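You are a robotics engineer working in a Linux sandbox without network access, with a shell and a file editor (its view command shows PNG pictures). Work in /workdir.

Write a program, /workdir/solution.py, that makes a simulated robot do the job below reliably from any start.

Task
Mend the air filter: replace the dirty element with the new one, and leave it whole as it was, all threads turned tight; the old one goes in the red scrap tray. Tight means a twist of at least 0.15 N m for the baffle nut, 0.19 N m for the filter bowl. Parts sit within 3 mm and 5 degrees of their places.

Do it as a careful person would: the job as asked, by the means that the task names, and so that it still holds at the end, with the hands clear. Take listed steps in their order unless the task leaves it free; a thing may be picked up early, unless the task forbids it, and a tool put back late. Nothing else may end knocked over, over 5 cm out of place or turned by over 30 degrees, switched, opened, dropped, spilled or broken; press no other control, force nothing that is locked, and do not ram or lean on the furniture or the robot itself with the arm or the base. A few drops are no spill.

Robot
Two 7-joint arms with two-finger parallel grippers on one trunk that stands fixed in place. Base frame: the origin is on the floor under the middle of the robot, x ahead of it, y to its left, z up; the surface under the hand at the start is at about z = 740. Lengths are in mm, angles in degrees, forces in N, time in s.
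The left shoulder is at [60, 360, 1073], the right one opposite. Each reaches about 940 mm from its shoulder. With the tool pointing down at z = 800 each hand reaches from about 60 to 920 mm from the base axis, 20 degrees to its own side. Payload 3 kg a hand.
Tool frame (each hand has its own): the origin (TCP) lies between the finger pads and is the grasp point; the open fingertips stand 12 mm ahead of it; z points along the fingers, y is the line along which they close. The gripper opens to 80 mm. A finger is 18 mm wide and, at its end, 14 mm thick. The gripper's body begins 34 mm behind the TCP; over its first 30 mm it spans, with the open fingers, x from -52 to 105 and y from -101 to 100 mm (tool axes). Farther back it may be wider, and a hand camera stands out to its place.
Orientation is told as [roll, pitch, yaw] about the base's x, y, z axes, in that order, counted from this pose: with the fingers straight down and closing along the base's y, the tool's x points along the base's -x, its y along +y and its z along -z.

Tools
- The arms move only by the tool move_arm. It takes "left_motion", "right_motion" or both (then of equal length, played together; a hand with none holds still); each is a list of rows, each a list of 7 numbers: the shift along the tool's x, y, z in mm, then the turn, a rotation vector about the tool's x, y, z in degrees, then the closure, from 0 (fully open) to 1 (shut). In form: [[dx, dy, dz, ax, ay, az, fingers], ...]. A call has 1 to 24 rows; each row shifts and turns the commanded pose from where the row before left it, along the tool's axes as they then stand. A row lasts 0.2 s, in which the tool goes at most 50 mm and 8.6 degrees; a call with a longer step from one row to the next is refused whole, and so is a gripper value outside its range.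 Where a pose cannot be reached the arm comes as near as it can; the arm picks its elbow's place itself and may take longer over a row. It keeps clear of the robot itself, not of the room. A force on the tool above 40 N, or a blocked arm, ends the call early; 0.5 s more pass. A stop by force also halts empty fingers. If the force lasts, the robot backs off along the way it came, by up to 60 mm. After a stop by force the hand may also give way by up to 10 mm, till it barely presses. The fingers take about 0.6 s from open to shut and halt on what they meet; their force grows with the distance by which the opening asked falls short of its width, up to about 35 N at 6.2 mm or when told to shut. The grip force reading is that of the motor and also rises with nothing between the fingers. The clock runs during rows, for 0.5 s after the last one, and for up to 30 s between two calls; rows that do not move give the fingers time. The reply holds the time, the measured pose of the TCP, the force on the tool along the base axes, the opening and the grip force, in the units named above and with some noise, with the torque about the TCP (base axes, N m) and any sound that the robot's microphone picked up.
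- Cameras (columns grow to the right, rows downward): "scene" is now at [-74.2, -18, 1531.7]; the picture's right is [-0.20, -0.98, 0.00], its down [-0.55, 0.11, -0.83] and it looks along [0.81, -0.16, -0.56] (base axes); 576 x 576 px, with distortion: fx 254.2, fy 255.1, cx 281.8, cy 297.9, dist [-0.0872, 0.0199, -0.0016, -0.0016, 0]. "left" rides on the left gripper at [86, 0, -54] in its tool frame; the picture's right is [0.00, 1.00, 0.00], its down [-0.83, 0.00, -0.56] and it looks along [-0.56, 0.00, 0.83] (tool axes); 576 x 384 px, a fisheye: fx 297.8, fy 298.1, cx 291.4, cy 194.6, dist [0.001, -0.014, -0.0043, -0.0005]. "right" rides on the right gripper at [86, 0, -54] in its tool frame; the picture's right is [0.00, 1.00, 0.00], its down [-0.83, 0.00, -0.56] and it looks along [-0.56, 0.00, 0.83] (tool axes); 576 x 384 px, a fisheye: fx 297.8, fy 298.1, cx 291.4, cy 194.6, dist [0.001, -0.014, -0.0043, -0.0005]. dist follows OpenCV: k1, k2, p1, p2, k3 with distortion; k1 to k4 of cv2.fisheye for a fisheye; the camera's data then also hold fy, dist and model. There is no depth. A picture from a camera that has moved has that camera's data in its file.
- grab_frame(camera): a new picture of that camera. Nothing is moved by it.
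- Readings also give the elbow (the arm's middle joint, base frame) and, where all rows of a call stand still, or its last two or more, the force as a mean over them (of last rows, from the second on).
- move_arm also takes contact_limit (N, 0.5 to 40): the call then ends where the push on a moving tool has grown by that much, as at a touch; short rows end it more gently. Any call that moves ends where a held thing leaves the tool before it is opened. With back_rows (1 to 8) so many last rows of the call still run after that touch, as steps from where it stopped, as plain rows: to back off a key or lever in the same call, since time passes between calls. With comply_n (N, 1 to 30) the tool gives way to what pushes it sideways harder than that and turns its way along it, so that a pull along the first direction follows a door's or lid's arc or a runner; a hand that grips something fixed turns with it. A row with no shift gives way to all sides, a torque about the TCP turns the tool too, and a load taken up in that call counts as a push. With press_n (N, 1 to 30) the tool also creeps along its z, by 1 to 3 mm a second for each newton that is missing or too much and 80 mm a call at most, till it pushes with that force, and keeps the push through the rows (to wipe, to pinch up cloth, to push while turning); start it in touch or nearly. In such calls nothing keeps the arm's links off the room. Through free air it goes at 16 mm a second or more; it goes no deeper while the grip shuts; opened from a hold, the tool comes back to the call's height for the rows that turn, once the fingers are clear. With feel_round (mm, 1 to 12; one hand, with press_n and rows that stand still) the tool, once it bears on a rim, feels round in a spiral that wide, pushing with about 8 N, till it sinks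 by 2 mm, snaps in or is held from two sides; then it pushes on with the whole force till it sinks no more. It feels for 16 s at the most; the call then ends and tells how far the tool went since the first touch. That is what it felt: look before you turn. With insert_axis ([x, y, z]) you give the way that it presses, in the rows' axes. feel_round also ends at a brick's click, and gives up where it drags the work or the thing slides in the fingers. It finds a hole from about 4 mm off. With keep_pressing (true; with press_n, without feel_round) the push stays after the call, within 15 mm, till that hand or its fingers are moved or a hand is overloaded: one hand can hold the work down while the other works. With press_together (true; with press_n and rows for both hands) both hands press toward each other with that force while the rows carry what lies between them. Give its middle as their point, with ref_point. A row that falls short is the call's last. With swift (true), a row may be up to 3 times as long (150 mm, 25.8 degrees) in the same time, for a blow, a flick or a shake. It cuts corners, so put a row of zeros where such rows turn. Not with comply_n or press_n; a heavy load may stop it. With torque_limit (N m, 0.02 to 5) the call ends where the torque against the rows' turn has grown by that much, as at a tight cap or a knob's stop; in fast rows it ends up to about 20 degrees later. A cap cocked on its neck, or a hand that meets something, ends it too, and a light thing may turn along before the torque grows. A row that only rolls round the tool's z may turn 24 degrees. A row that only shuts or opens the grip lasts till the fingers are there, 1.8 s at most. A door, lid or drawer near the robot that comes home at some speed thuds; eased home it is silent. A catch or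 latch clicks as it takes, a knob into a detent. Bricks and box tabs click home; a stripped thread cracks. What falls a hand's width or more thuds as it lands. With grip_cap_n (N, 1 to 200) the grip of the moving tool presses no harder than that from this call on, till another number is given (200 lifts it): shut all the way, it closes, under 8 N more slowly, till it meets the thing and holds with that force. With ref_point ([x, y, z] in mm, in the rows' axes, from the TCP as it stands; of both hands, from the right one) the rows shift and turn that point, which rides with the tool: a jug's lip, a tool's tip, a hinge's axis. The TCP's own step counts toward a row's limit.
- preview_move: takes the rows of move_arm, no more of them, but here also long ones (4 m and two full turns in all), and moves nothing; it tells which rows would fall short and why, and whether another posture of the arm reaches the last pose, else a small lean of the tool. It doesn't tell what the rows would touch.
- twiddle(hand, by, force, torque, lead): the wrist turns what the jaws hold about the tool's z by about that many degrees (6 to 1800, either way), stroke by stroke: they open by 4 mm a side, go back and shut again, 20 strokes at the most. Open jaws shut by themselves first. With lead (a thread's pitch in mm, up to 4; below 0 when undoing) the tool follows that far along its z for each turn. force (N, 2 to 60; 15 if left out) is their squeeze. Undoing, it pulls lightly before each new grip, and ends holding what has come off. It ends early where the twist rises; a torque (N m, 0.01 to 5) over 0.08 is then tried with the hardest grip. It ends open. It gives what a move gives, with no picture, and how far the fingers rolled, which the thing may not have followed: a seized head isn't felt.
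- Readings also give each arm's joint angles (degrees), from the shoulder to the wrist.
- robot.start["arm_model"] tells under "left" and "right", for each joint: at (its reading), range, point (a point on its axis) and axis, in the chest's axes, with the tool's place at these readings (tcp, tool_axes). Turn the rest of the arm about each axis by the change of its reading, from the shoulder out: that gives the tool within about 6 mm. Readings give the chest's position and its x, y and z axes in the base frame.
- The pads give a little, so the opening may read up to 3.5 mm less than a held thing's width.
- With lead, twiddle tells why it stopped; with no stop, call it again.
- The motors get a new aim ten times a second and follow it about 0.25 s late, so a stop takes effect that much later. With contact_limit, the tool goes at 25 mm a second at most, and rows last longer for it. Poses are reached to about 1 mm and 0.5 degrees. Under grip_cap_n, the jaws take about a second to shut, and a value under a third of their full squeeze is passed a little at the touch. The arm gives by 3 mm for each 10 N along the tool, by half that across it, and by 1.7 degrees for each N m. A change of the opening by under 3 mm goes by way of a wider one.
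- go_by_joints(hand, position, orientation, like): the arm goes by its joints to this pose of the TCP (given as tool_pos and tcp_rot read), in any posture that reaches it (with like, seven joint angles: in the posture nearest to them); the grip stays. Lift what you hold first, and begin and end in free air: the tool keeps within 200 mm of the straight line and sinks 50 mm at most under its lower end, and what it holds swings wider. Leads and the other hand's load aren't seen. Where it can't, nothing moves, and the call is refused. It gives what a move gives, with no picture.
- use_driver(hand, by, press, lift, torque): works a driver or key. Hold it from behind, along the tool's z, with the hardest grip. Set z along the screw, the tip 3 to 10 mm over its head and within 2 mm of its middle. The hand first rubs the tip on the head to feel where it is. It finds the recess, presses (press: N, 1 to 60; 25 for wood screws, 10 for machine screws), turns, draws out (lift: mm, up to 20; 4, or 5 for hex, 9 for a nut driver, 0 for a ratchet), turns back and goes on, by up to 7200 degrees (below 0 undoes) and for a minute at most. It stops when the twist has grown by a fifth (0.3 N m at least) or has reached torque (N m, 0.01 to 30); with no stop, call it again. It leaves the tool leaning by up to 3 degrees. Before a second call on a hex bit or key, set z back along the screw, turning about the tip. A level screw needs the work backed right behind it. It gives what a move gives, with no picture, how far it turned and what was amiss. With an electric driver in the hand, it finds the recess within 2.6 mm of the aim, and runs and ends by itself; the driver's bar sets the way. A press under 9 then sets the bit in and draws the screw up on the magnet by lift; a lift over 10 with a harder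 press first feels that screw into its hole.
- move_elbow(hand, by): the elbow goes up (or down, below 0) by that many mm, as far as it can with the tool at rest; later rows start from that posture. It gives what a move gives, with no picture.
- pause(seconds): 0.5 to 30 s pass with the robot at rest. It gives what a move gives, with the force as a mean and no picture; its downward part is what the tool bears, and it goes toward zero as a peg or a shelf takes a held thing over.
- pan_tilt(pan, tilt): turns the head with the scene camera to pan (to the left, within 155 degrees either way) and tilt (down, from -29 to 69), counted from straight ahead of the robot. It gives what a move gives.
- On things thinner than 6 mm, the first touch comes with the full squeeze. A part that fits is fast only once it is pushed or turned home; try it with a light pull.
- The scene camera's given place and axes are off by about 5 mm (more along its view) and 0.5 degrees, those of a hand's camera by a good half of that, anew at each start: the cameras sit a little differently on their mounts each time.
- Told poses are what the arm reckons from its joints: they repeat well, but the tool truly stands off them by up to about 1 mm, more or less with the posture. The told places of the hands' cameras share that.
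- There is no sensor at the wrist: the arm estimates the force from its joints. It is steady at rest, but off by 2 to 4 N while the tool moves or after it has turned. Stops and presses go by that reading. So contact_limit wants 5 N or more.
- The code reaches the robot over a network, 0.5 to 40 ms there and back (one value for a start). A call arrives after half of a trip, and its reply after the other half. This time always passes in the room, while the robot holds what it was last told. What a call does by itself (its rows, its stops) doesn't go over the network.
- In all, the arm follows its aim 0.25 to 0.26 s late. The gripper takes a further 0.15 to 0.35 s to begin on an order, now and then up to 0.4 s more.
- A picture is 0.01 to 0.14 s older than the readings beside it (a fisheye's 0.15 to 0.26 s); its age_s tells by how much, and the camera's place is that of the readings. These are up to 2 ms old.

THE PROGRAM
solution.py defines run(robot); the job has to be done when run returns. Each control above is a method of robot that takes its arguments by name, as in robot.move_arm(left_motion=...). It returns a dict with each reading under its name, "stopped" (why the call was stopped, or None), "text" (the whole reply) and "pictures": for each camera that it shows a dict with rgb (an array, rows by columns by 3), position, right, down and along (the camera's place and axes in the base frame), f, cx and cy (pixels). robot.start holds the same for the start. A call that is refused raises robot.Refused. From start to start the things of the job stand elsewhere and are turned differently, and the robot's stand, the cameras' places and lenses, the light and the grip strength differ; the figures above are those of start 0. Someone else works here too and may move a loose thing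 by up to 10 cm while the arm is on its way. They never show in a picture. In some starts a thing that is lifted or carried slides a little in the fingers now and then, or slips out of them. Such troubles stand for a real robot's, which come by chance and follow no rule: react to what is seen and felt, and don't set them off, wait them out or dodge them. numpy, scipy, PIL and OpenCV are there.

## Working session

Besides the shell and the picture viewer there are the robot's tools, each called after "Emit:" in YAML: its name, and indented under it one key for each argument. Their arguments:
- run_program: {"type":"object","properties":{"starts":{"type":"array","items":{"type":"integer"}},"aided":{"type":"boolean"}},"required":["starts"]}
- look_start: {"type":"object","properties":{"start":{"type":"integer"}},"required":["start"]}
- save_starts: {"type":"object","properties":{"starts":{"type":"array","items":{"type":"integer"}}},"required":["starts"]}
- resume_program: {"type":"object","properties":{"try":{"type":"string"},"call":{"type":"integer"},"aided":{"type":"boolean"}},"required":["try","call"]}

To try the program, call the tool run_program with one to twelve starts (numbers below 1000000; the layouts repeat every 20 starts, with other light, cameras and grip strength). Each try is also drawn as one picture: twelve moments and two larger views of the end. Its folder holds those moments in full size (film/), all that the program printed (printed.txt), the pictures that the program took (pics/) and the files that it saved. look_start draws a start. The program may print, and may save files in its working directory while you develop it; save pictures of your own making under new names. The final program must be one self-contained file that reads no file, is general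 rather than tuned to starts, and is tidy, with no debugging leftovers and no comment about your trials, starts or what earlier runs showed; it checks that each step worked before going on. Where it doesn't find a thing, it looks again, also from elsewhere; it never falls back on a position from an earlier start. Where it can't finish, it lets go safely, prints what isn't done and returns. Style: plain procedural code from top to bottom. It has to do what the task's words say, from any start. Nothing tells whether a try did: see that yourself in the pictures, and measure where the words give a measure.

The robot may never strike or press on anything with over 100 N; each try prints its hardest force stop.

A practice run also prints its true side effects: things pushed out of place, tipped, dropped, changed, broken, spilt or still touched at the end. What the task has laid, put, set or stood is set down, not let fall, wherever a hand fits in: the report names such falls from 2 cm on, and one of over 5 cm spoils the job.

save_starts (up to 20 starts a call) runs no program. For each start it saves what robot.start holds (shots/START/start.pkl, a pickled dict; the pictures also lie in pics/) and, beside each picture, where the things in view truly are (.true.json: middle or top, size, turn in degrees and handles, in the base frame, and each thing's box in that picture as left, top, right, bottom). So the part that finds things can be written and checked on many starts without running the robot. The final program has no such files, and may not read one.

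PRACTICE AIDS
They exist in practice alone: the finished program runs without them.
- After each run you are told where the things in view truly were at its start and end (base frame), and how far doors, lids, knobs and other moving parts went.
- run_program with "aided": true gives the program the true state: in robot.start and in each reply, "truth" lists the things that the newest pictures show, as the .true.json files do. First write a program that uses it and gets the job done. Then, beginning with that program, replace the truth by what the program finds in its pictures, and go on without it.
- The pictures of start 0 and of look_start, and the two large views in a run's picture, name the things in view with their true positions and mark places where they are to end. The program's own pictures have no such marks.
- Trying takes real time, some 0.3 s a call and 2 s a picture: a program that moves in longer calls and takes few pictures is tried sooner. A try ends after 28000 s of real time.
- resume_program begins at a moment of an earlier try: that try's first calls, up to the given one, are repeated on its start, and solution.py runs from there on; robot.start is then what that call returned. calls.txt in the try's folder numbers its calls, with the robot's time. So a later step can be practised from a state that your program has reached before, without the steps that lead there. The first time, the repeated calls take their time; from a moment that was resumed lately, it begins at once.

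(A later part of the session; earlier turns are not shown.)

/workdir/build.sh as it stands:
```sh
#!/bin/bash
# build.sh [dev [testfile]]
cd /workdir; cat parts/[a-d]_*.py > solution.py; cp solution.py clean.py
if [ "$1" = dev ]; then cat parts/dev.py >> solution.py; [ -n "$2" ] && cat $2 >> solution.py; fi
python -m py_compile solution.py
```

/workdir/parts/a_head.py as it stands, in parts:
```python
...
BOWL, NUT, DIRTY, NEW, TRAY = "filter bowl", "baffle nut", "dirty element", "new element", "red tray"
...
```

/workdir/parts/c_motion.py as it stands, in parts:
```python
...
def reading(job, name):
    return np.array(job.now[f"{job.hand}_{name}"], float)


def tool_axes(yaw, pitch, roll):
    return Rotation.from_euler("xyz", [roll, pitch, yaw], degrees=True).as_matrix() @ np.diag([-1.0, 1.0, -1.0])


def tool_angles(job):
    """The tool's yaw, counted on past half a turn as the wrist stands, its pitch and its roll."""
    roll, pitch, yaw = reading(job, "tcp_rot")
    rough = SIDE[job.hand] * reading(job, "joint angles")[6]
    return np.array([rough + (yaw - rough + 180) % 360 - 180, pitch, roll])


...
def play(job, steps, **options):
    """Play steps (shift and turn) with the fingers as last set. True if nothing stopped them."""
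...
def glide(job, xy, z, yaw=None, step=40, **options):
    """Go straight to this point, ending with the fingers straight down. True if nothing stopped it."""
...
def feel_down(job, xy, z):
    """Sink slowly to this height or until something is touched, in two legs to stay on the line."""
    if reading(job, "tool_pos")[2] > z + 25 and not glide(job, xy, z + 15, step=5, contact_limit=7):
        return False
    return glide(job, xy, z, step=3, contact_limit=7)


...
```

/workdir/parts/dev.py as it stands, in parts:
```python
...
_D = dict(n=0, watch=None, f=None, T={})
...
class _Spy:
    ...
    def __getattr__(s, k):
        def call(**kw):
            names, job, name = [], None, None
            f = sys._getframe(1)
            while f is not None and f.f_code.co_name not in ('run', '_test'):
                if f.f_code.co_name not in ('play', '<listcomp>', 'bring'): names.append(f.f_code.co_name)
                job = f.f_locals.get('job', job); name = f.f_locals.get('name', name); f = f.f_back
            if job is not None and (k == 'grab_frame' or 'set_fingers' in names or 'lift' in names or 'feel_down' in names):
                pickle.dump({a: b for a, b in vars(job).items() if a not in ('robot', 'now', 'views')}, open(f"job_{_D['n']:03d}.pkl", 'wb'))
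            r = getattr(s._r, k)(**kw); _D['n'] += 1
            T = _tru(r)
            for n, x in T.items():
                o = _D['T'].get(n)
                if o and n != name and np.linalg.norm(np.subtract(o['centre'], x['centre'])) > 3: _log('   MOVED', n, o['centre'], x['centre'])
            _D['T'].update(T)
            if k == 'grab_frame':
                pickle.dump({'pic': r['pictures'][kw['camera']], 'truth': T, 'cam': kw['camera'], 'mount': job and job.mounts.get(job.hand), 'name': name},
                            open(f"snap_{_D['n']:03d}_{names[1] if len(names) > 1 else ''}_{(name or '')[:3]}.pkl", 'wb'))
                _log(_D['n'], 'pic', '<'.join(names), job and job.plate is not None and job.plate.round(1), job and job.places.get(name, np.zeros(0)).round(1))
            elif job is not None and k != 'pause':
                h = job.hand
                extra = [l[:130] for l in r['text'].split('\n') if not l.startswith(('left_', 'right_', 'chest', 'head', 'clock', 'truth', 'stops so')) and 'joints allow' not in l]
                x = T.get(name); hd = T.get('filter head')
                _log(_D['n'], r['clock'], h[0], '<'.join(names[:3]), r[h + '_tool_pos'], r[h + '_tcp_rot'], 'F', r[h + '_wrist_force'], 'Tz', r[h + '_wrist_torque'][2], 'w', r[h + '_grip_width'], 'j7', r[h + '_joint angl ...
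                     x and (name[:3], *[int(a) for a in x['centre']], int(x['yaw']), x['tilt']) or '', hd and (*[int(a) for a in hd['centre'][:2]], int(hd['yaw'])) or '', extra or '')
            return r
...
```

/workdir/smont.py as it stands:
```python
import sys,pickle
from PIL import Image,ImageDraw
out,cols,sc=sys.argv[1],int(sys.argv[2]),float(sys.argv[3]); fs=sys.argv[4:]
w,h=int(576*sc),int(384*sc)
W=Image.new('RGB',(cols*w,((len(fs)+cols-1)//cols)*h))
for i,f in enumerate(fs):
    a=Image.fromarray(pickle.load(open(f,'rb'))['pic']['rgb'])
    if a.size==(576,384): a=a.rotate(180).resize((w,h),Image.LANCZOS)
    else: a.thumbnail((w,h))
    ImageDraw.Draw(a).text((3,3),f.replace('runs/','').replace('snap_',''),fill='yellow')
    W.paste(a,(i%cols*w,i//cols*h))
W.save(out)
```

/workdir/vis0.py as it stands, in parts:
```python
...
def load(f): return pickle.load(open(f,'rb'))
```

```bash
cd /workdir; grep -v "unscrew" runs/012_start9/log.txt | cut -c1-260 | head -125
```

```text
1 1.4 r glide<travel<stand_aside [449.9, -449.9, 1029.2] [0.2, 0.0, -0.1] F [0.1, -0.9, -0.5] Tz 0.04 w 80.1 j7 -10.3  (603, -90, -90) 
   MOVED shirt basket [600.0, 445.0, 765.0] [600.0, -615.0, 765.0]
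2 3.9 l glide<travel<stand_aside [450.1, 449.8, 1030.2] [-0.1, -0.1, 0.0] F [0.7, -2.3, -1.3] Tz 0.02 w 80.1 j7 -9.2 ('new', 726, 193, 758, 107, 0)  
   MOVED shirt basket [600.0, -615.0, 765.0] [600.0, 445.0, 765.0]
3 6.4 r glide<travel<look_from_above [734.4, -221.6, 1030.6] [-0.1, 0.1, -0.2] F [0.4, -0.9, -2.1] Tz 0.01 w 80.1 j7 13.1 ('new', 726, 193, 758, 107, 0) (603, -90, -90) 
5 pic look<look_from_above<search<survey [604. -90.   0.] [ 754.5 -177.6  740. ]
6 8.5 r glide<travel<look_from_above [734.3, -133.1, 1029.9] [-0.2, 0.0, 0.2] F [1.2, -1.3, -0.7] Tz -0.03 w 80.1 j7 20.4 ('new', 726, 193, 758, 107, 0) (603, -90, -90) 
8 pic look<look_from_above<search<survey [604. -90.   0.] [ 754.5 -177.6  740. ]
9 12.2 r glide<travel<look_from_above [494.9, 65.0, 1030.4] [-0.2, -0.1, 0.1] F [0.8, -1.7, -0.5] Tz -0.01 w 80.1 j7 47.0 ('new', 726, 193, 758, 107, 0) (603, -90, -90) 
11 pic look<look_from_above<search<survey [604. -90.   0.] [ 754.5 -177.6  740. ]
12 14.3 r glide<travel<look_from_above [493.8, 155.5, 1030.2] [-0.2, 0.1, -0.3] F [0.0, -1.8, -0.9] Tz 0.07 w 80.1 j7 54.7 ('new', 726, 193, 758, 107, 0) (603, -90, -90) 
14 pic look<look_from_above<search<survey [604. -90.   0.] [ 754.5 -177.6  740. ]
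   MOVED shirt basket [600.0, 445.0, 765.0] [600.0, -615.0, 765.0]
15 18.7 r glide<travel<look_from_above [494.3, -334.6, 1029.2] [0.2, 0.1, -0.2] F [-0.2, 0.0, -0.3] Tz -0.08 w 80.1 j7 4.8 ('new', 726, 193, 758, 107, 0) (603, -90, -90) 
17 pic look<look_from_above<search<survey [604. -90.   0.] [ 754.5 -177.6  740. ]
   MOVED shirt basket [600.0, -615.0, 765.0] [600.0, 445.0, 765.0]
18 20.8 r glide<travel<look_from_above [494.6, -244.9, 1030.9] [-0.2, -0.4, -0.1] F [0.1, -1.8, -0.6] Tz -0.07 w 80.1 j7 14.9 ('new', 726, 193, 758, 107, 0) (603, -90, -90) 
20 pic look<look_from_above<search<survey [604. -90.   0.] [ 754.5 -177.6  740. ]
   MOVED shirt basket [600.0, 445.0, 765.0] [600.0, -615.0, 765.0]
21 23.3 r glide<travel<look_from_above [578.4, -376.4, 1029.4] [0.1, 0.2, -0.1] F [-0.4, 0.3, 0.0] Tz -0.02 w 80.1 j7 -1.6  (603, -90, -90) 
23 pic look<look_from_above<search<survey [604. -90.   0.] [ 599.3 -330.8  740. ]
24 25.5 r glide<travel<look_from_above [579.1, -285.0, 1030.5] [-0.1, 0.0, -0.1] F [-0.2, -1.2, 0.1] Tz -0.01 w 80.1 j7 8.5  (603, -90, -90) 
26 pic look<look_from_above<search<survey [604. -90.   0.] [ 599.3 -330.8  740. ]
   MOVED shirt basket [600.0, -615.0, 765.0] [600.0, 445.0, 765.0]
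27 28.0 r glide<travel<look_from_above [604.4, -89.3, 1029.8] [-0.2, 0.1, -0.2] F [0.8, -2.5, 0.2] Tz -0.13 w 80.1 j7 27.8 ('fil', 603, -90, 839, -90, 0) (603, -90, -90) 
29 pic look<look_from_above<calibrate [604. -90.   0.] [604. -90. 792.]
30 30.1 r glide<travel<calibrate [603.4, -89.6, 930.0] [0.0, 0.0, -0.1] F [-0.3, -1.1, -1.0] Tz -0.04 w 80.1 j7 28.4 ('fil', 603, -90, 839, -90, 0) (603, -90, -90) 
32 pic look<calibrate [604. -90.   0.] [604. -90. 792.]
33 32.5 r roll_to<travel<calibrate [603.5, -89.4, 930.4] [0.3, 0.0, 90.8] F [1.3, 1.5, 2.5] Tz -0.25 w 80.1 j7 -58.4 ('fil', 603, -90, 839, -90, 0) (603, -90, -90) 
34 33.2 r glide<travel<calibrate [603.5, -90.3, 930.1] [-0.3, 0.0, 89.4] F [0.5, 1.8, 2.4] Tz -0.17 w 80.1 j7 -56.8 ('fil', 603, -90, 839, -90, 0) (603, -90, -90) 
36 pic look<calibrate [604. -90.   0.] [604. -90. 792.]
37 35.5 r roll_to<travel<calibrate [603.9, -90.5, 930.1] [0.0, 0.3, -179.7] F [1.6, 4.7, 4.7] Tz -0.1 w 80.1 j7 -143.6 ('fil', 603, -90, 839, -90, 0) (603, -90, -90) 
38 36.2 r glide<travel<calibrate [604.4, -89.6, 929.7] [-0.1, -0.2, 179.6] F [1.0, 3.7, 3.4] Tz 0.02 w 80.1 j7 -143.1 ('fil', 603, -90, 839, -90, 0) (603, -90, -90) 
40 pic look<calibrate [604. -90.   0.] [604. -90. 792.]
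41 39.5 r roll_to<travel<hover_over_filter [604.4, -90.7, 929.5] [-0.1, 0.0, -0.3] F [-0.2, -0.8, 0.4] Tz -0.1 w 80.1 j7 28.1 ('fil', 603, -90, 839, -90, 0) (603, -90, -90) 
42 40.2 r glide<travel<hover_over_filter [602.1, -89.2, 915.1] [0.3, 0.1, 0.2] F [0.6, -0.1, -0.1] Tz -0.06 w 80.1 j7 27.5 ('fil', 603, -90, 839, -90, 0) (603, -90, -90) 
44 pic look<hover_over_filter<grip_in_filter [ 6.03e+02 -8.98e+01 -1.00e-01] [604. -90. 792.]
45 42.5 r roll_to<grip_in_filter [602.1, -89.5, 914.8] [-0.1, 0.2, -77.4] F [0.2, -3.6, -2.6] Tz -0.01 w 80.1 j7 101.2 ('fil', 603, -90, 839, -90, 0) (603, -90, -90) 
46 43.3 r glide<grip_in_filter [603.5, -89.7, 907.5] [-0.1, 0.3, -76.9] F [0.1, -4.3, -3.3] Tz 0.12 w 80.1 j7 100.6 ('fil', 603, -90, 839, -90, 0) (603, -90, -90) 
47 45.4 r glide<feel_down<grip_in_filter [602.8, -89.3, 870.4] [-0.2, -0.2, -77.0] F [0.6, 0.1, 0.9] Tz -0.07 w 80.1 j7 100.6 ('fil', 603, -90, 839, -90, 0) (603, -90, -90) 
48 46.9 r glide<feel_down<grip_in_filter [603.0, -90.7, 856.0] [0.3, -0.4, -77.0] F [0.1, 1.2, 0.3] Tz -0.03 w 80.1 j7 100.6 ('fil', 603, -90, 839, -90, 0) (603, -90, -90) 
49 48.7 r set_fingers<grip_in_filter [603.3, -90.2, 856.1] [0.3, -0.1, -76.9] F [-1.1, 0.8, -1.0] Tz 0.01 w 47.2 j7 100.3 ('fil', 603, -90, 839, -90, 0) (603, -90, -90) 
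61 73.0 r glide<lift [602.8, -89.6, 938.1] [0.0, 0.1, -169.8] F [0.1, 1.1, -1.2] Tz -0.09 w 47.2 j7 -147.7 ('fil', 601, -89, 921, -64, 0) (603, -90, -90) 
62 75.5 r roll_to<travel<set_down [603.2, -89.9, 938.4] [0.2, -0.1, 0.3] F [0.2, -2.9, -6.2] Tz 0.07 w 47.2 j7 30.5 ('fil', 604, -89, 921, 106, 0) (603, -90, -90) 
63 77.5 r glide<travel<set_down [462.3, -148.3, 939.7] [0.0, 0.0, -0.2] F [-0.6, -4.0, -5.7] Tz 0.02 w 47.2 j7 26.5 ('fil', 463, -148, 922, 106, 0) (603, -90, -90) 
64 79.4 r glide<set_down<put_on_bench [463.1, -150.1, 848.7] [0.0, 0.0, -0.2] F [0.4, -3.9, -4.9] Tz 0.02 w 47.2 j7 32.1 ('fil', 464, -149, 831, 106, 0) (603, -90, -90) 
65 81.5 r glide<feel_down<set_down [463.1, -150.5, 812.8] [0.0, 0.0, -0.1] F [0.7, 0.9, -0.9] Tz 0.08 w 47.2 j7 35.2 ('fil', 464, -150, 795, 106, 0) (603, -90, -90) 
66 83.0 r glide<feel_down<set_down [462.8, -150.3, 804.2] [0.0, 0.0, -0.2] F [-1.6, -0.3, 0.7] Tz -0.04 w 47.2 j7 36.0 ('fil', 464, -150, 787, 106, 0) (603, -90, -90) ["stopped in row 5 (right hand): the force on the tool changed by as much as was asked; the c
67 84.1 r set_fingers<let_go<set_down [462.8, -150.3, 804.2] [0.0, 0.0, -0.2] F [-1.3, -0.6, 0.8] Tz -0.03 w 74.2 j7 36.0 ('fil', 464, -150, 786, 106, 0) (603, -90, -90) 
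68 85.6 r glide<let_go<set_down [462.4, -150.2, 915.2] [0.1, 0.0, -0.2] F [-0.9, 0.1, -1.7] Tz -0.07 w 74.2 j7 27.3 ('fil', 464, -150, 786, 106, 0) (603, -90, -90) 
69 86.9 r glide<travel<hover_over_filter [603.8, -90.7, 914.7] [-0.1, 0.2, -0.2] F [-1.1, -0.2, -0.8] Tz -0.11 w 56.3 j7 31.6 ('baf', 603, -90, 851, -90, 0) (603, -90, -90) 
71 pic look<hover_over_filter<grip_in_filter [603.  -89.9   0. ] [604. -90. 843.]
72 89.3 r roll_to<grip_in_filter [603.2, -89.9, 914.6] [0.1, 0.1, -73.8] F [-1.3, -3.1, -3.4] Tz -0.03 w 56.3 j7 101.3 ('baf', 603, -90, 851, -90, 0) (603, -90, -90) 
73 90.0 r glide<grip_in_filter [603.7, -89.9, 881.9] [0.0, -0.3, -73.5] F [-1.9, -3.3, -1.4] Tz -0.03 w 56.3 j7 101.5 ('baf', 603, -90, 851, -90, 0) (603, -90, -90) 
74 92.1 r glide<feel_down<grip_in_filter [602.4, -90.2, 859.1] [0.1, 0.2, -73.5] F [-0.5, -0.2, 0.4] Tz 0.13 w 56.3 j7 101.2 ('baf', 603, -90, 851, -90, 0) (603, -90, -90) 
75 93.2 r set_fingers<grip_in_filter [603.1, -89.6, 858.9] [0.1, 0.2, -73.5] F [2.6, 0.9, -0.2] Tz 0.16 w 25.2 j7 101.2 ('baf', 603, -90, 851, -90, 0) (603, -90, -90) 
   MOVED filter head [600.0, -89.0, 796.0] [603.0, -91.0, 796.0]
112 163.6 r glide<lift [603.7, -90.6, 891.0] [-0.2, 0.0, -136.9] F [0.0, 0.6, 0.1] Tz 0.06 w 25.2 j7 -170.4 ('baf', 602, -91, 883, -71, 0) (602, -91, -91) 
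113 166.3 r roll_to<travel<set_down [603.9, -90.4, 891.0] [0.0, 0.1, 0.4] F [-0.2, -4.7, -4.0] Tz 0.18 w 25.2 j7 32.9 ('baf', 606, -89, 883, 66, 0) (602, -91, -91) 
114 167.8 r glide<travel<set_down [463.5, 11.1, 891.1] [-0.1, -0.2, -0.2] F [0.5, -4.2, -4.6] Tz 0.08 w 25.2 j7 50.2 ('baf', 465, 12, 883, 65, 0) (602, -91, -91) 
115 168.9 r glide<set_down<put_on_bench [462.1, 10.9, 802.3] [0.3, 0.1, -0.2] F [-0.3, -3.1, -2.9] Tz 0.25 w 25.2 j7 56.0 ('baf', 464, 12, 794, 65, 0) (602, -91, -91) 
116 171.1 r glide<feel_down<set_down [463.7, 10.5, 765.3] [-0.2, 0.2, -0.2] F [-0.6, -1.1, -0.7] Tz -0.2 w 25.2 j7 57.8 ('baf', 465, 11, 757, 65, 0) (602, -91, -91) 
117 172.6 r glide<feel_down<set_down [463.2, 10.5, 756.2] [-0.2, 0.2, -0.2] F [0.5, 0.0, 0.4] Tz 0.02 w 25.2 j7 58.2 ('baf', 465, 11, 748, 65, 0) (602, -91, -91) ["stopped in row 5 (right hand): the force on the tool changed by as much as was asked; the comman
118 173.7 r set_fingers<let_go<set_down [463.2, 10.5, 756.2] [-0.2, 0.2, -0.2] F [1.0, -0.1, 0.2] Tz 0.06 w 52.1 j7 58.3 ('baf', 465, 11, 748, 65, 0) (602, -91, -91) 
119 175.6 r glide<let_go<set_down [462.3, 10.0, 914.9] [0.2, -0.3, -0.2] F [1.8, -1.3, 0.1] Tz 0.08 w 52.1 j7 48.9 ('baf', 465, 11, 748, 65, 0) (602, -91, -91) 
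120 177.1 r glide<travel<hover_over_filter [602.4, -90.1, 915.6] [0.3, -0.1, -0.1] F [0.6, -0.2, -0.1] Tz 0.12 w 56.3 j7 32.6 ('dir', 602, -90, 825, -91, 0) (602, -91, -91) 
122 pic look<hover_over_filter<grip_in_filter [ 6.03e+02 -8.95e+01  1.00e-01] [604. -90. 807.]
123 179.1 r glide<grip_in_filter [600.9, -90.3, 865.9] [-0.3, 0.2, -0.2] F [0.0, -0.2, -0.4] Tz 0.07 w 56.3 j7 34.5 ('dir', 602, -90, 825, -91, 0) (602, -91, -91) 
124 180.4 r glide<feel_down<grip_in_filter [602.8, -89.4, 848.7] [0.2, 0.3, -0.2] F [0.3, -1.0, 1.8] Tz 0.0 w 56.3 j7 34.5 ('dir', 602, -90, 825, -91, 0) (602, -91, -91) 
125 181.9 r glide<feel_down<grip_in_filter [602.4, -90.3, 835.4] [0.2, -0.2, -0.2] F [0.5, 1.2, 0.0] Tz 0.03 w 56.3 j7 35.2 ('dir', 602, -90, 825, -91, 0) (602, -91, -91) 
126 183.5 r set_fingers<grip_in_filter [601.7, -90.7, 835.7] [-0.2, -0.1, -0.3] F [-0.3, -1.3, -1.3] Tz -0.06 w 25.5 j7 35.6 ('dir', 602, -90, 826, -90, 0) (602, -91, -91) 
127 185.0 r glide<lift [601.3, -90.1, 902.7] [-0.2, -0.1, -0.3] F [-0.8, 0.9, -0.9] Tz 0.03 w 25.5 j7 33.3 ('dir', 602, -89, 893, -90, 0) (602, -91, -91) 
   MOVED shirt basket [600.0, 445.0, 765.0] [600.0, -615.0, 765.0]
128 186.9 r glide<travel<put_in_tray [593.1, -332.3, 902.0] [0.3, -0.2, -0.2] F [0.3, 1.3, -1.5] Tz -0.04 w 25.5 j7 5.3 ('dir', 594, -332, 892, -90, 0) (602, -91, -91) 
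130 pic look<put_in_tray [601.9 -90.   -0.9] [604. -90. 807.]
131 188.7 r glide<travel<set_down [598.6, -330.9, 903.4] [-0.2, 0.3, 0.2] F [-0.1, 0.3, -0.7] Tz -0.05 w 25.5 j7 5.8 ('dir', 599, -330, 893, -89, 0) (602, -91, -91) 
   MOVED shirt basket [600.0, -615.0, 765.0] [600.0, 445.0, 765.0]
132 189.8 r glide<set_down<put_in_tray [599.4, -331.2, 818.7] [0.3, -0.3, 0.2] F [1.1, 0.3, -0.8] Tz -0.07 w 25.5 j7 9.0 ('dir', 600, -330, 808, -89, 0) (602, -91, -91) 
133 192.1 r glide<feel_down<set_down [598.8, -330.7, 781.5] [-0.2, 0.2, 0.2] F [-1.0, 1.5, 0.5] Tz 0.13 w 25.5 j7 10.8 ('dir', 599, -330, 771, -89, 0) (602, -91, -91) 
134 193.6 r glide<feel_down<set_down [598.3, -331.9, 773.3] [-0.2, 0.3, 0.1] F [-0.6, 0.0, -0.6] Tz -0.11 w 25.5 j7 10.9 ('dir', 599, -331, 763, -90, 0) (602, -91, -91) ["stopped in row 5 (right hand): the force on the tool changed by as much as was asked; the
135 194.7 r set_fingers<let_go<set_down [598.3, -331.8, 773.2] [-0.1, 0.3, 0.1] F [-0.4, -0.3, -0.4] Tz -0.11 w 52.5 j7 10.9 ('dir', 599, -331, 763, -90, 0) (602, -91, -91) 
   MOVED shirt basket [600.0, 445.0, 765.0] [600.0, -615.0, 765.0]
136 196.4 r glide<let_go<set_down [597.8, -331.7, 915.4] [0.4, -0.4, 0.2] F [0.6, 0.1, -1.2] Tz -0.09 w 52.5 j7 5.1 ('dir', 599, -331, 763, -90, 0) (602, -91, -91) 
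138 pic look<put_in_tray [601.9 -90.   -0.9] [ 598.8 -331.1  745. ]
   MOVED leaflet [807.0, -60.0, 873.0] [817.0, -57.0, 873.0]
   MOVED shirt basket [600.0, -615.0, 765.0] [600.0, 445.0, 765.0]
139 199.5 r glide<travel<grip_on_bench [746.5, -186.4, 915.0] [0.1, 0.2, 60.2] F [-0.2, 1.8, 2.5] Tz -0.12 w 56.3 j7 -37.2 ('new', 726, 193, 758, 107, 0) (602, -91, -91) 
141 pic look<grip_on_bench [601.9 -90.   -0.9] [ 746.2 -186.3  750. ]
142 201.7 r set_fingers<let_go [746.3, -186.6, 914.5] [0.3, 0.2, 60.0] F [0.1, 1.9, 1.7] Tz -0.09 w 52.5 j7 -37.1 ('new', 726, 193, 758, 107, 0) (602, -91, -91) 
143 202.4 r glide<let_go [746.1, -186.7, 915.4] [-0.2, 0.0, 60.0] F [0.2, 1.9, 2.2] Tz -0.1 w 52.5 j7 -37.0 ('new', 726, 193, 758, 107, 0) (602, -91, -91) 
144 204.5 r glide<travel<look_from_above [726.0, -230.4, 1030.0] [-0.2, 0.0, -0.1] F [0.6, -0.5, -1.1] Tz -0.09 w 52.5 j7 14.6 ('new', 726, 193, 758, 107, 0) (602, -91, -91) 
146 pic look<look_from_above<search [601.9 -90.   -0.9] [ 746.2 -186.3  750. ]
147 206.7 r glide<travel<look_from_above [726.5, -141.7, 1030.7] [0.1, 0.0, -0.5] F [0.2, -0.4, -0.9] Tz -0.05 w 52.5 j7 22.6 ('new', 726, 193, 758, 107, 0) (602, -91, -91) 
149 pic look<look_from_above<search [601.9 -90.   -0.9] [ 746.2 -186.3  750. ]
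150 210.1 r glide<travel<grip_on_bench [754.4, -192.0, 915.9] [-0.2, 0.0, 50.5] F [1.0, 1.5, 1.0] Tz -0.1 w 56.3 j7 -28.3 ('new', 726, 193, 758, 107, 0) (602, -91, -91) 
152 pic look<grip_on_bench [601.9 -90.   -0.9] [ 753.7 -191.6  750. ]
   MOVED leaflet [817.0, -57.0, 873.0] [848.0, -61.0, 873.0]
   MOVED folded blue t-shirt [861.0, -578.0, 750.0] [853.0, -583.0, 771.0]
153 212.3 r glide<grip_on_bench [753.8, -191.7, 830.4] [-0.2, 0.1, 50.3] F [0.4, 1.9, 1.5] Tz 0.0 w 56.3 j7 -27.0 ('new', 726, 193, 758, 107, 0) (602, -91, -91) 
155 pic look<grip_on_bench [601.9 -90.   -0.9] [ 753.7 -191.6  750. ]
156 215.7 r set_fingers<let_go [753.8, -191.9, 830.7] [-0.2, 0.0, 50.3] F [0.9, 1.6, 1.0] Tz -0.04 w 52.5 j7 -27.0 ('new', 726, 193, 758, 107, 0) (602, -91, -91) 
   MOVED folded blue t-shirt [853.0, -583.0, 771.0] [861.0, -578.0, 750.0]
157 217.0 r glide<let_go [753.8, -191.5, 915.8] [0.1, 0.1, 50.3] F [0.7, 1.5, 1.3] Tz -0.1 w 52.5 j7 -28.5 ('new', 726, 193, 758, 107, 0) (602, -91, -91) 
158 219.0 r glide<travel<look_from_above [733.3, -237.4, 1029.8] [0.0, 0.1, -0.2] F [-0.8, 0.6, -0.5] Tz -0.18 w 52.5 j7 14.1 ('new', 726, 193, 758, 107, 0) (602, -91, -91) 
   MOVED folded blue t-shirt [861.0, -578.0, 750.0] [853.0, -583.0, 771.0]
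160 pic look<look_from_above<search [601.9 -90.   -0.9] [ 753.7 -191.6  750. ]
161 221.1 r glide<travel<look_from_above [732.4, -146.4, 1030.6] [0.0, 0.0, 0.2] F [-0.9, -0.5, 0.8] Tz -0.07 w 52.5 j7 21.6 ('new', 726, 193, 758, 107, 0) (602, -91, -91) 
163 pic look<look_from_above<search [601.9 -90.   -0.9] [ 753.7 -191.6  750. ]
   MOVED folded blue t-shirt [853.0, -583.0, 771.0] [861.0, -578.0, 750.0]
164 224.7 r glide<travel<grip_on_bench [801.9, -202.0, 916.8] [0.0, 0.1, -10.0] F [0.5, -1.4, -1.1] Tz -0.02 w 56.3 j7 25.5 ('new', 726, 193, 758, 107, 0) (602, -91, -91) 
166 pic look<grip_on_bench [601.9 -90.   -0.9] [ 801.6 -202.6  750. ]
   MOVED leaflet [848.0, -61.0, 873.0] [859.0, -60.0, 873.0]
   MOVED folded blue t-shirt [861.0, -578.0, 750.0] [853.0, -583.0, 771.0]
167 227.1 r glide<grip_on_bench [801.3, -202.3, 830.3] [0.0, -0.2, -10.0] F [0.5, -0.7, 0.0] Tz 0.01 w 56.3 j7 26.6 ('new', 726, 193, 758, 107, 0) (602, -91, -91) 
169 pic look<grip_on_bench [601.9 -90.   -0.9] [ 801.6 -202.6  750. ]
170 229.7 r set_fingers<let_go [801.6, -202.5, 830.8] [0.0, -0.2, -10.0] F [0.6, -0.3, -0.8] Tz 0.06 w 52.5 j7 26.6 ('new', 726, 193, 758, 107, 0) (602, -91, -91) 
   MOVED folded blue t-shirt [853.0, -583.0, 771.0] [861.0, -578.0, 750.0]
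171 231.0 r glide<let_go [802.0, -202.7, 915.1] [0.0, 0.1, -10.0] F [1.1, -1.4, -1.0] Tz -0.18 w 52.5 j7 26.0 ('new', 726, 193, 758, 107, 0) (602, -91, -91) 
172 232.3 r glide<travel<look_from_above [781.6, -247.0, 1029.3] [0.1, -0.1, 0.1] F [-0.3, -1.4, -1.4] Tz -0.06 w 52.5 j7 12.6 ('new', 726, 193, 758, 107, 0) (602, -91, -91) 
174 pic look<look_from_above<search [601.9 -90.   -0.9] [ 801.6 -202.6  750. ]
175 234.4 r glide<travel<look_from_above [781.7, -158.1, 1029.2] [-0.1, -0.1, -0.1] F [0.0, -0.2, -0.5] Tz -0.04 w 52.5 j7 19.7 ('new', 726, 193, 758, 107, 0) (602, -91, -91) 
177 pic look<look_from_above<search [601.9 -90.   -0.9] [ 801.6 -202.6  750. ]
178 237.3 r glide<travel<grip_on_bench [817.6, -203.3, 915.4] [-0.3, 0.3, -9.9] F [0.5, -0.2, -0.6] Tz 0.01 w 56.3 j7 25.0 ('new', 726, 193, 758, 107, 0) (602, -91, -91) 
180 pic look<grip_on_bench [601.9 -90.   -0.9] [ 817.5 -203.   750. ]
   MOVED leaflet [859.0, -60.0, 873.0] [869.0, -58.0, 873.0]
```

```bash
cd /workdir && grep "unscrew" runs/012_start9/log.txt | cut -c1-240; grep -n "40 N\|blocked" runs/012_start9/log.txt | cut -c1-400; python smont.py pics/a.png 2 1.3 runs/012_start9/snap_{005,011,014,155}*.pkl
```

```text
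50 51.7 r unscrew<grip_in_filter [603.7, -91.0, 857.0] [0.3, 0.1, 171.6] F [2.4, 4.0, 4.9] Tz -0.22 w 47.2 j7 -125.3 ('fil', 603, -90, 840, 159, 0) (603, -90, -90) 
51 53.2 r set_fingers<regrip<unscrew [603.8, -90.9, 857.1] [0.3, 0.1, 171.5] F [0.2, 8.0, 6.7] Tz -0.18 w 62.3 j7 -125.3 ('fil', 603, -90, 840, 159, 0) (603, -90, -90) 
52 55.8 r roll_to<regrip<unscrew [603.3, -90.1, 856.8] [0.3, 0.1, -59.4] F [-0.3, 1.3, -0.5] Tz -0.09 w 62.3 j7 83.6 ('fil', 603, -90, 840, 159, 0) (603, -90, -90) 
53 57.4 r set_fingers<regrip<unscrew [603.1, -90.4, 856.6] [0.1, -0.1, -59.1] F [-0.3, 0.7, 1.3] Tz -0.05 w 47.2 j7 83.6 ('fil', 603, -90, 840, 159, 0) (603, -90, -90) 
54 60.3 r unscrew<grip_in_filter [603.8, -90.8, 857.9] [0.2, 0.0, -170.3] F [2.1, 8.6, -1.0] Tz -0.03 w 47.2 j7 -142.4 ('fil', 603, -90, 841, 47, 0) (603, -90, -90) 
55 62.2 r set_fingers<regrip<unscrew [603.9, -90.8, 857.9] [0.2, 0.0, -170.0] F [0.0, 8.1, 6.5] Tz -0.13 w 62.3 j7 -142.7 ('fil', 603, -90, 841, 48, 0) (603, -90, -90) 
56 65.0 r roll_to<regrip<unscrew [602.7, -90.8, 859.7] [-0.1, -0.2, -59.0] F [-0.9, 0.1, 0.5] Tz -0.05 w 62.3 j7 83.3 ('fil', 603, -90, 841, 48, 0) (603, -90, -90) 
57 65.7 r glide<regrip<unscrew [603.2, -89.3, 859.1] [0.2, 0.2, -58.4] F [-0.3, 0.5, 1.4] Tz 0.01 w 62.3 j7 82.4 ('fil', 603, -90, 841, 48, 0) (603, -90, -90) 
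58 67.3 r set_fingers<regrip<unscrew [602.6, -89.7, 859.1] [0.2, 0.2, -58.4] F [-0.9, 0.2, 0.2] Tz 0.04 w 47.2 j7 82.4 ('fil', 603, -90, 841, 48, 0) (603, -90, -90) 
59 70.2 r unscrew<grip_in_filter [604.0, -90.2, 862.0] [0.2, 0.3, -169.5] F [1.4, 4.9, 7.3] Tz -0.18 w 47.2 j7 -143.3 ('fil', 602, -89, 845, -64, 0) (603, -90, -90) 
60 71.5 r comes_free<unscrew<grip_in_filter [603.3, -89.3, 867.5] [0.0, 0.1, -169.8] F [-0.4, 1.0, -1.8] Tz 0.01 w 47.2 j7 -143.5 ('fil', 602, -89, 850, -64, 0) (603, -90, -90) 
76 96.3 r unscrew<grip_in_filter [603.9, -90.4, 859.5] [0.1, 0.2, -160.0] F [7.7, 6.5, 6.1] Tz -0.14 w 25.2 j7 -146.2 ('baf', 603, -90, 852, -176, 0) (603, -90, -90) 
77 97.9 r set_fingers<regrip<unscrew [603.8, -90.3, 859.5] [0.1, 0.2, -159.7] F [0.8, 7.5, 6.3] Tz -0.1 w 40.2 j7 -146.4 ('baf', 603, -90, 852, -176, 0) (603, -90, -90) 
78 100.6 r roll_to<regrip<unscrew [602.9, -90.2, 859.6] [0.1, 0.4, -52.6] F [-1.0, 0.3, 0.3] Tz 0.1 w 40.2 j7 81.9 ('baf', 603, -90, 852, -176, 0) (603, -90, -90) 
79 101.7 r set_fingers<regrip<unscrew [602.2, -89.3, 859.8] [-0.3, 0.0, -52.0] F [-1.1, 0.4, 1.4] Tz 0.08 w 25.2 j7 82.0 ('baf', 603, -90, 852, -176, 0) (603, -90, -90) 
80 104.8 r unscrew<grip_in_filter [602.8, -90.2, 860.4] [0.0, -0.1, -138.4] F [-1.2, 5.1, -0.3] Tz -0.11 w 25.2 j7 -166.0 ('baf', 601, -91, 852, 98, 0) (601, -91, -91) 
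81 106.3 r set_fingers<regrip<unscrew [602.8, -90.2, 860.4] [0.1, -0.1, -138.3] F [0.9, 7.3, 6.3] Tz -0.05 w 40.2 j7 -166.1 ('baf', 601, -91, 852, 98, 0) (601, -91, -91) 
82 109.2 r roll_to<regrip<unscrew [602.9, -89.6, 862.4] [0.0, 0.3, -50.3] F [0.3, 1.1, 0.1] Tz -0.06 w 40.2 j7 80.1 ('baf', 601, -91, 852, 98, 0) (601, -91, -91) 
83 110.0 r glide<regrip<unscrew [602.6, -89.6, 861.4] [0.0, 0.2, -49.8] F [-0.7, 1.4, 0.4] Tz -0.07 w 40.2 j7 79.6 ('baf', 601, -91, 852, 98, 0) (601, -91, -91) 
84 111.3 r set_fingers<regrip<unscrew [600.9, -90.6, 860.7] [-0.3, 0.0, -49.8] F [-5.3, -1.0, 0.9] Tz -0.15 w 24.8 j7 79.9 ('baf', 601, -91, 852, 97, 0) (601, -91, -91) 
85 114.4 r unscrew<grip_in_filter [601.6, -90.4, 861.2] [0.2, 0.0, -136.3] F [-2.1, 5.8, 0.2] Tz -0.06 w 24.8 j7 -167.9 ('baf', 601, -90, 853, 10, 0) (601, -90, -92) 
86 115.7 r set_fingers<regrip<unscrew [601.6, -90.4, 861.2] [0.1, 0.0, -136.1] F [2.2, 7.6, 6.4] Tz 0.01 w 39.9 j7 -168.2 ('baf', 601, -90, 853, 11, 0) (601, -90, -92) 
87 118.6 r roll_to<regrip<unscrew [602.6, -89.9, 864.6] [0.0, 0.2, -50.2] F [0.9, 0.9, -0.1] Tz 0.04 w 39.9 j7 79.9 ('baf', 601, -90, 853, 11, 0) (601, -90, -92) 
88 119.3 r glide<regrip<unscrew [602.8, -89.3, 861.5] [0.0, -0.3, -49.8] F [0.3, 0.1, 0.8] Tz 0.02 w 39.9 j7 80.3 ('baf', 601, -90, 853, 11, 0) (601, -90, -92) 
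89 120.4 r set_fingers<regrip<unscrew [600.5, -90.5, 861.2] [-0.2, -0.3, -49.8] F [-5.8, -3.6, 0.5] Tz 0.0 w 25.2 j7 80.2 ('baf', 601, -90, 853, 10, 0) (601, -90, -92) 
90 123.6 r unscrew<grip_in_filter [601.6, -90.7, 861.8] [0.2, -0.1, -136.8] F [-3.2, 3.9, 4.4] Tz -0.07 w 25.2 j7 -167.7 ('baf', 601, -90, 854, -77, 0) (601, -90, -92) 
91 125.1 r set_fingers<regrip<unscrew [601.6, -90.7, 861.8] [0.3, 0.0, -136.8] F [1.6, 7.1, 5.9] Tz -0.07 w 40.2 j7 -167.6 ('baf', 601, -90, 854, -77, 0) (601, -90, -92) 
92 128.0 r roll_to<regrip<unscrew [603.2, -89.8, 863.8] [0.1, -0.2, -49.8] F [1.1, 0.5, -1.3] Tz -0.01 w 40.2 j7 79.9 ('baf', 601, -90, 854, -77, 0) (601, -90, -92) 
93 128.7 r glide<regrip<unscrew [601.9, -88.6, 862.8] [0.1, -0.2, -49.2] F [1.0, 0.1, 1.3] Tz 0.08 w 40.2 j7 79.6 ('baf', 601, -90, 854, -77, 0) (601, -90, -92) 
94 129.8 r set_fingers<regrip<unscrew [600.0, -90.0, 862.1] [-0.3, -0.1, -49.3] F [-6.6, -1.6, 2.6] Tz 0.05 w 25.2 j7 79.6 ('baf', 601, -90, 854, -78, 0) (601, -90, -92) 
95 133.0 r unscrew<grip_in_filter [601.3, -89.0, 862.7] [0.2, -0.4, -136.2] F [-1.0, 5.3, -1.6] Tz -0.18 w 25.2 j7 -168.4 ('baf', 600, -89, 855, -165, 0) (600, -89, -93) 
96 134.6 r set_fingers<regrip<unscrew [601.3, -88.9, 862.7] [0.1, -0.4, -136.0] F [2.0, 6.2, 5.9] Tz -0.18 w 40.2 j7 -168.5 ('baf', 600, -89, 855, -165, 0) (600, -89, -93) 
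97 137.5 r roll_to<regrip<unscrew [602.4, -88.8, 865.6] [-0.2, -0.4, -50.5] F [-0.7, 1.1, -0.4] Tz -0.07 w 40.2 j7 80.8 ('baf', 600, -89, 855, -165, 0) (600, -89, -93) 
98 138.2 r glide<regrip<unscrew [602.7, -89.8, 862.6] [0.1, 0.0, -49.7] F [-0.3, 1.3, 1.4] Tz 0.14 w 40.2 j7 79.7 ('baf', 600, -89, 855, -165, 0) (600, -89, -93) 
99 139.3 r set_fingers<regrip<unscrew [600.7, -91.2, 862.3] [-0.1, 0.0, -49.7] F [-6.5, -2.8, 1.0] Tz 0.1 w 25.5 j7 79.6 ('baf', 600, -89, 855, -166, 0) (600, -89, -93) 
100 142.4 r unscrew<grip_in_filter [600.5, -91.1, 863.5] [-0.3, -0.4, -136.9] F [-5.8, 2.9, 1.9] Tz 0.01 w 25.5 j7 -168.1 ('baf', 601, -90, 856, 107, 1) (600, -90, -93) 
101 144.2 r set_fingers<regrip<unscrew [599.3, -91.1, 862.9] [-0.4, -0.4, -136.9] F [1.4, 6.2, 5.7] Tz 0.06 w 40.2 j7 -168.0 ('baf', 600, -89, 855, 107, 0) (600, -89, -93) 
102 147.1 r roll_to<regrip<unscrew [602.6, -89.8, 865.7] [0.1, 0.3, -50.4] F [0.6, 0.3, 0.7] Tz -0.01 w 40.2 j7 79.9 ('baf', 600, -89, 855, 107, 0) (600, -89, -93) 
103 147.8 r glide<regrip<unscrew [603.8, -89.4, 863.9] [-0.2, -0.1, -50.0] F [0.6, 1.0, 0.2] Tz -0.09 w 40.2 j7 80.1 ('baf', 600, -89, 855, 107, 0) (600, -89, -93) 
104 148.9 r set_fingers<regrip<unscrew [601.1, -91.2, 863.3] [-0.5, -0.1, -49.9] F [-8.9, -4.9, 2.9] Tz 0.07 w 25.2 j7 80.1 ('baf', 600, -89, 856, 104, 0) (600, -89, -93) 
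105 152.0 r unscrew<grip_in_filter [602.2, -92.4, 864.1] [0.1, -0.3, -137.0] F [-5.5, -1.9, 3.0] Tz -0.11 w 25.2 j7 -168.2 ('baf', 603, -91, 856, 17, 0) (603, -91, -90) 
106 153.6 r set_fingers<regrip<unscrew [602.2, -92.6, 864.0] [0.1, -0.2, -137.0] F [0.2, 7.5, 6.1] Tz -0.17 w 40.2 j7 -168.3 ('baf', 603, -91, 856, 17, 0) (603, -91, -90) 
107 156.5 r roll_to<regrip<unscrew [602.7, -88.4, 866.9] [0.2, 0.0, -50.3] F [-1.2, 0.9, 0.3] Tz 0.0 w 40.2 j7 80.2 ('baf', 603, -91, 856, 17, 0) (603, -91, -90) 
108 157.2 r glide<regrip<unscrew [603.2, -90.2, 864.6] [0.1, -0.1, -49.8] F [0.8, 1.0, -0.2] Tz 0.12 w 40.2 j7 79.7 ('baf', 603, -91, 856, 17, 0) (603, -91, -90) 
109 158.3 r set_fingers<regrip<unscrew [601.7, -90.4, 864.3] [-0.5, -0.2, -50.1] F [-6.8, -2.1, 0.7] Tz -0.04 w 25.2 j7 80.3 ('baf', 603, -91, 856, 16, 0) (603, -91, -90) 
110 161.4 r unscrew<grip_in_filter [603.8, -89.8, 867.5] [0.0, -0.4, -136.9] F [0.6, 7.1, 5.6] Tz -0.14 w 25.2 j7 -169.0 ('baf', 602, -91, 860, -71, 0) (602, -91, -91) 
111 162.7 r comes_free<unscrew<grip_in_filter [603.8, -90.2, 873.6] [0.1, -0.3, -136.9] F [-0.2, -0.4, -0.5] Tz 0.08 w 25.2 j7 -169.3 ('baf', 602, -91, 866, -71, 0) (602, -91, -91) 
185:193 253.1 r glide<travel<grip_on_bench [829.8, -198.0, 927.7] [-0.2, 0.1, 120.2] F [0.6, 2.8, 4.5] Tz -0.02 w 56.3 j7 -99.4 ('new', 726, 193, 758, 107, 0) (602, -91, -91) ['stopped in row 4 (right hand): the force on the tool passed its limit at 40 N (the readings are from after the stop); the commande']
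```

View /workdir/pics/a.png

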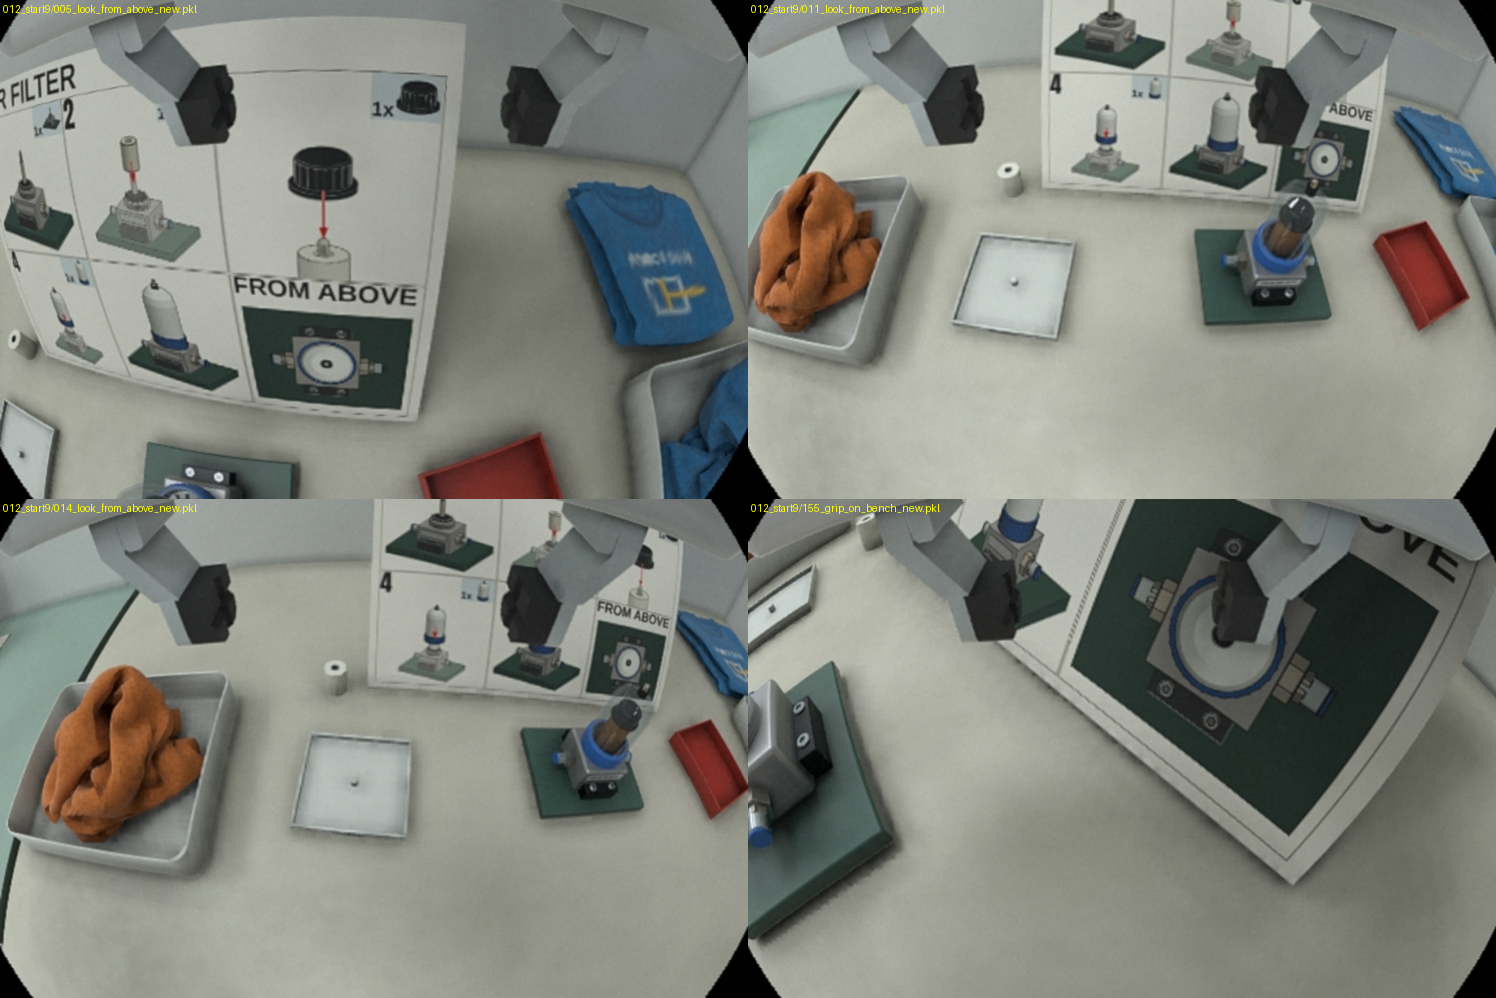

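```bash
cd /workdir && python - <<'EOF'
from PIL import Image
a=Image.open('runs/012_start9/film.png'); a.crop((0,600,1280,1000)).resize((1920,600),Image.LANCZOS).save('pics/a.png')
EOF
python - <<'EOF'
import json,glob
for f in glob.glob('/workdir/shots/9/pics/*.true.json'):
    j=json.load(open(f)); print(f,[k for k in j],[x for x in j['things'] if 'centre' not in x])
EOF
```

```text
/workdir/shots/9/pics/000_scene.true.json ['time_s', 'things'] [{'name': 'red scrap tray', 'top': [599.0, -332.0, 745.0], 'size': [102.0, 122.0], 'yaw': -76.0}]
/workdir/shots/9/pics/000_right.true.json ['time_s', 'things'] [{'name': 'red scrap tray', 'top': [599.0, -332.0, 745.0], 'size': [102.0, 122.0], 'yaw': -76.0}]
/workdir/shots/9/pics/000_left.true.json ['time_s', 'things'] [{'name': 'red scrap tray', 'top': [599.0, -332.0, 745.0], 'size': [102.0, 122.0], 'yaw': -76.0}]
```

View /workdir/pics/a.png

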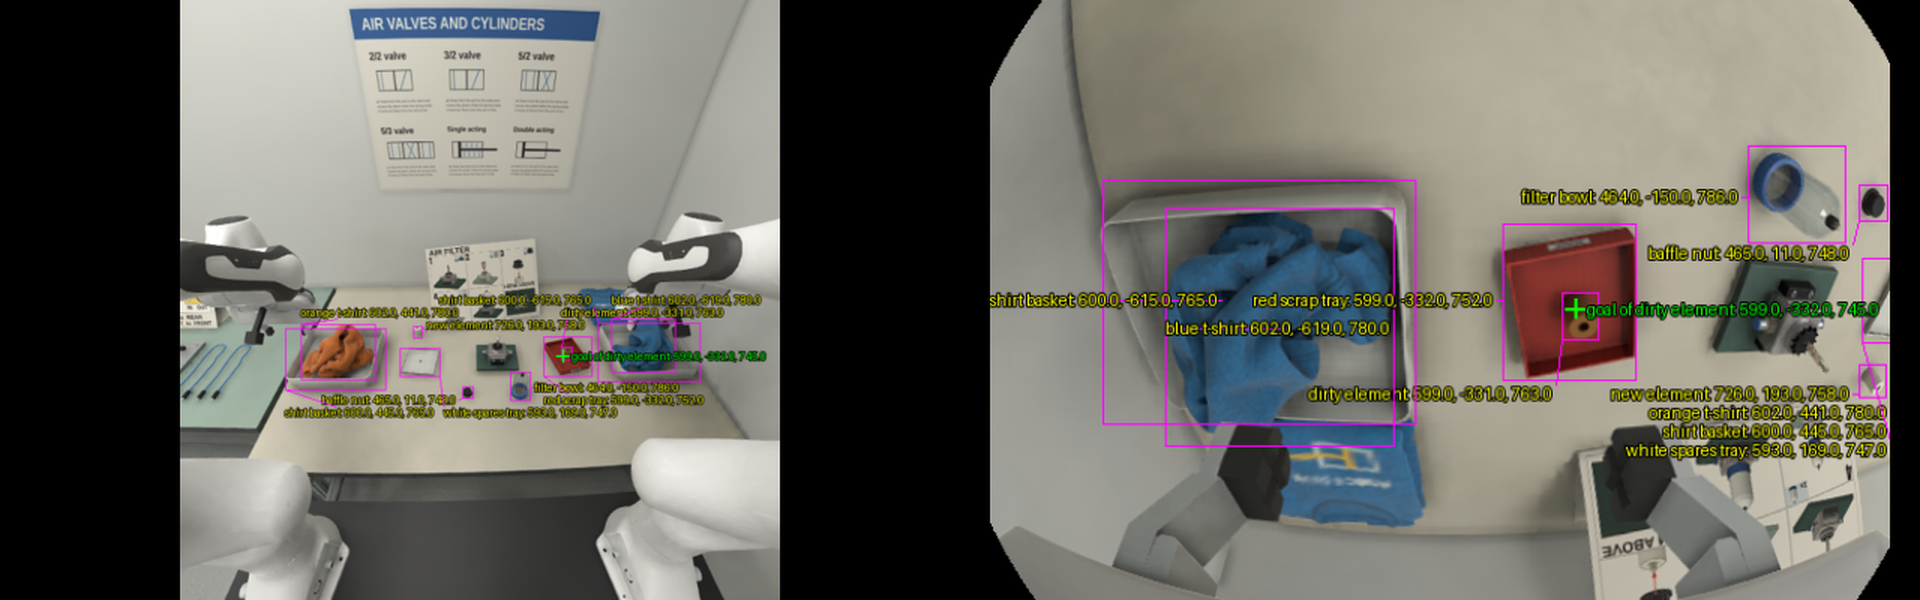

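```bash
cd /workdir && python - <<'EOF'
s=open('parts/dev.py').read()
s=s.replace("if o and n != name and","if o and 'shirt' not in n and (n != name or job.opening > 0 and 'set_fingers' not in names) and").replace("l[:130]","l[:_D.get('cut', 70)]")
open('parts/dev.py','w').write(s)
EOF
cat > parts/test.py <<'EOF'
def _test(robot):
    _D['cut']=400
    job = SimpleNamespace(robot=robot, now=robot.start, hand="right", opening=80, plate=None, places={}, screwed={BOWL, NUT}, mounts={}, views=[], blocked=[])
    rng=np.random.default_rng(0)
    T=[]
    for i in range(6):
        xy=[520+rng.uniform(-80,80),-150+rng.uniform(-80,80)]
        T+=[(xy,1000,40,{}),(xy,950,40,{}),(xy,925,5,{'contact_limit':7}),(xy,910,3,{'contact_limit':7})]
    aim=reading(job,'tool_pos'); R=tool_axes(*tool_angles(job)); E=[]
    for xy,z,st,kw in T:
        d=np.r_[xy,z]-aim; n=int(np.linalg.norm(d)/st)+1
        play(job,[np.r_[R.T@d/n,0,0,0]]*n,**kw); aim=np.r_[xy,z]; E.append(reading(job,'tool_pos')-aim)
    E=np.array(E).reshape(6,4,3); print('tracked',np.sqrt((E**2).mean(0)).round(2).tolist(),E.mean(1).round(1).tolist())
    E=[]
    for xy,z,st,kw in T:
        glide(job,xy,z,0,step=st,**kw); E.append(reading(job,'tool_pos')-np.r_[xy,z])
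    E=np.array(E).reshape(6,4,3); print('measured',np.sqrt((E**2).mean(0)).round(2).tolist(),E.mean(1).round(1).tolist())
    glide(job,[420,-150],910); glide(job,[420,-150],775); feel_down(job,[420,-150],745); print(job.now['text'][-700:])
EOF
./build.sh dev parts/test.py
```

```text
(no output)
```

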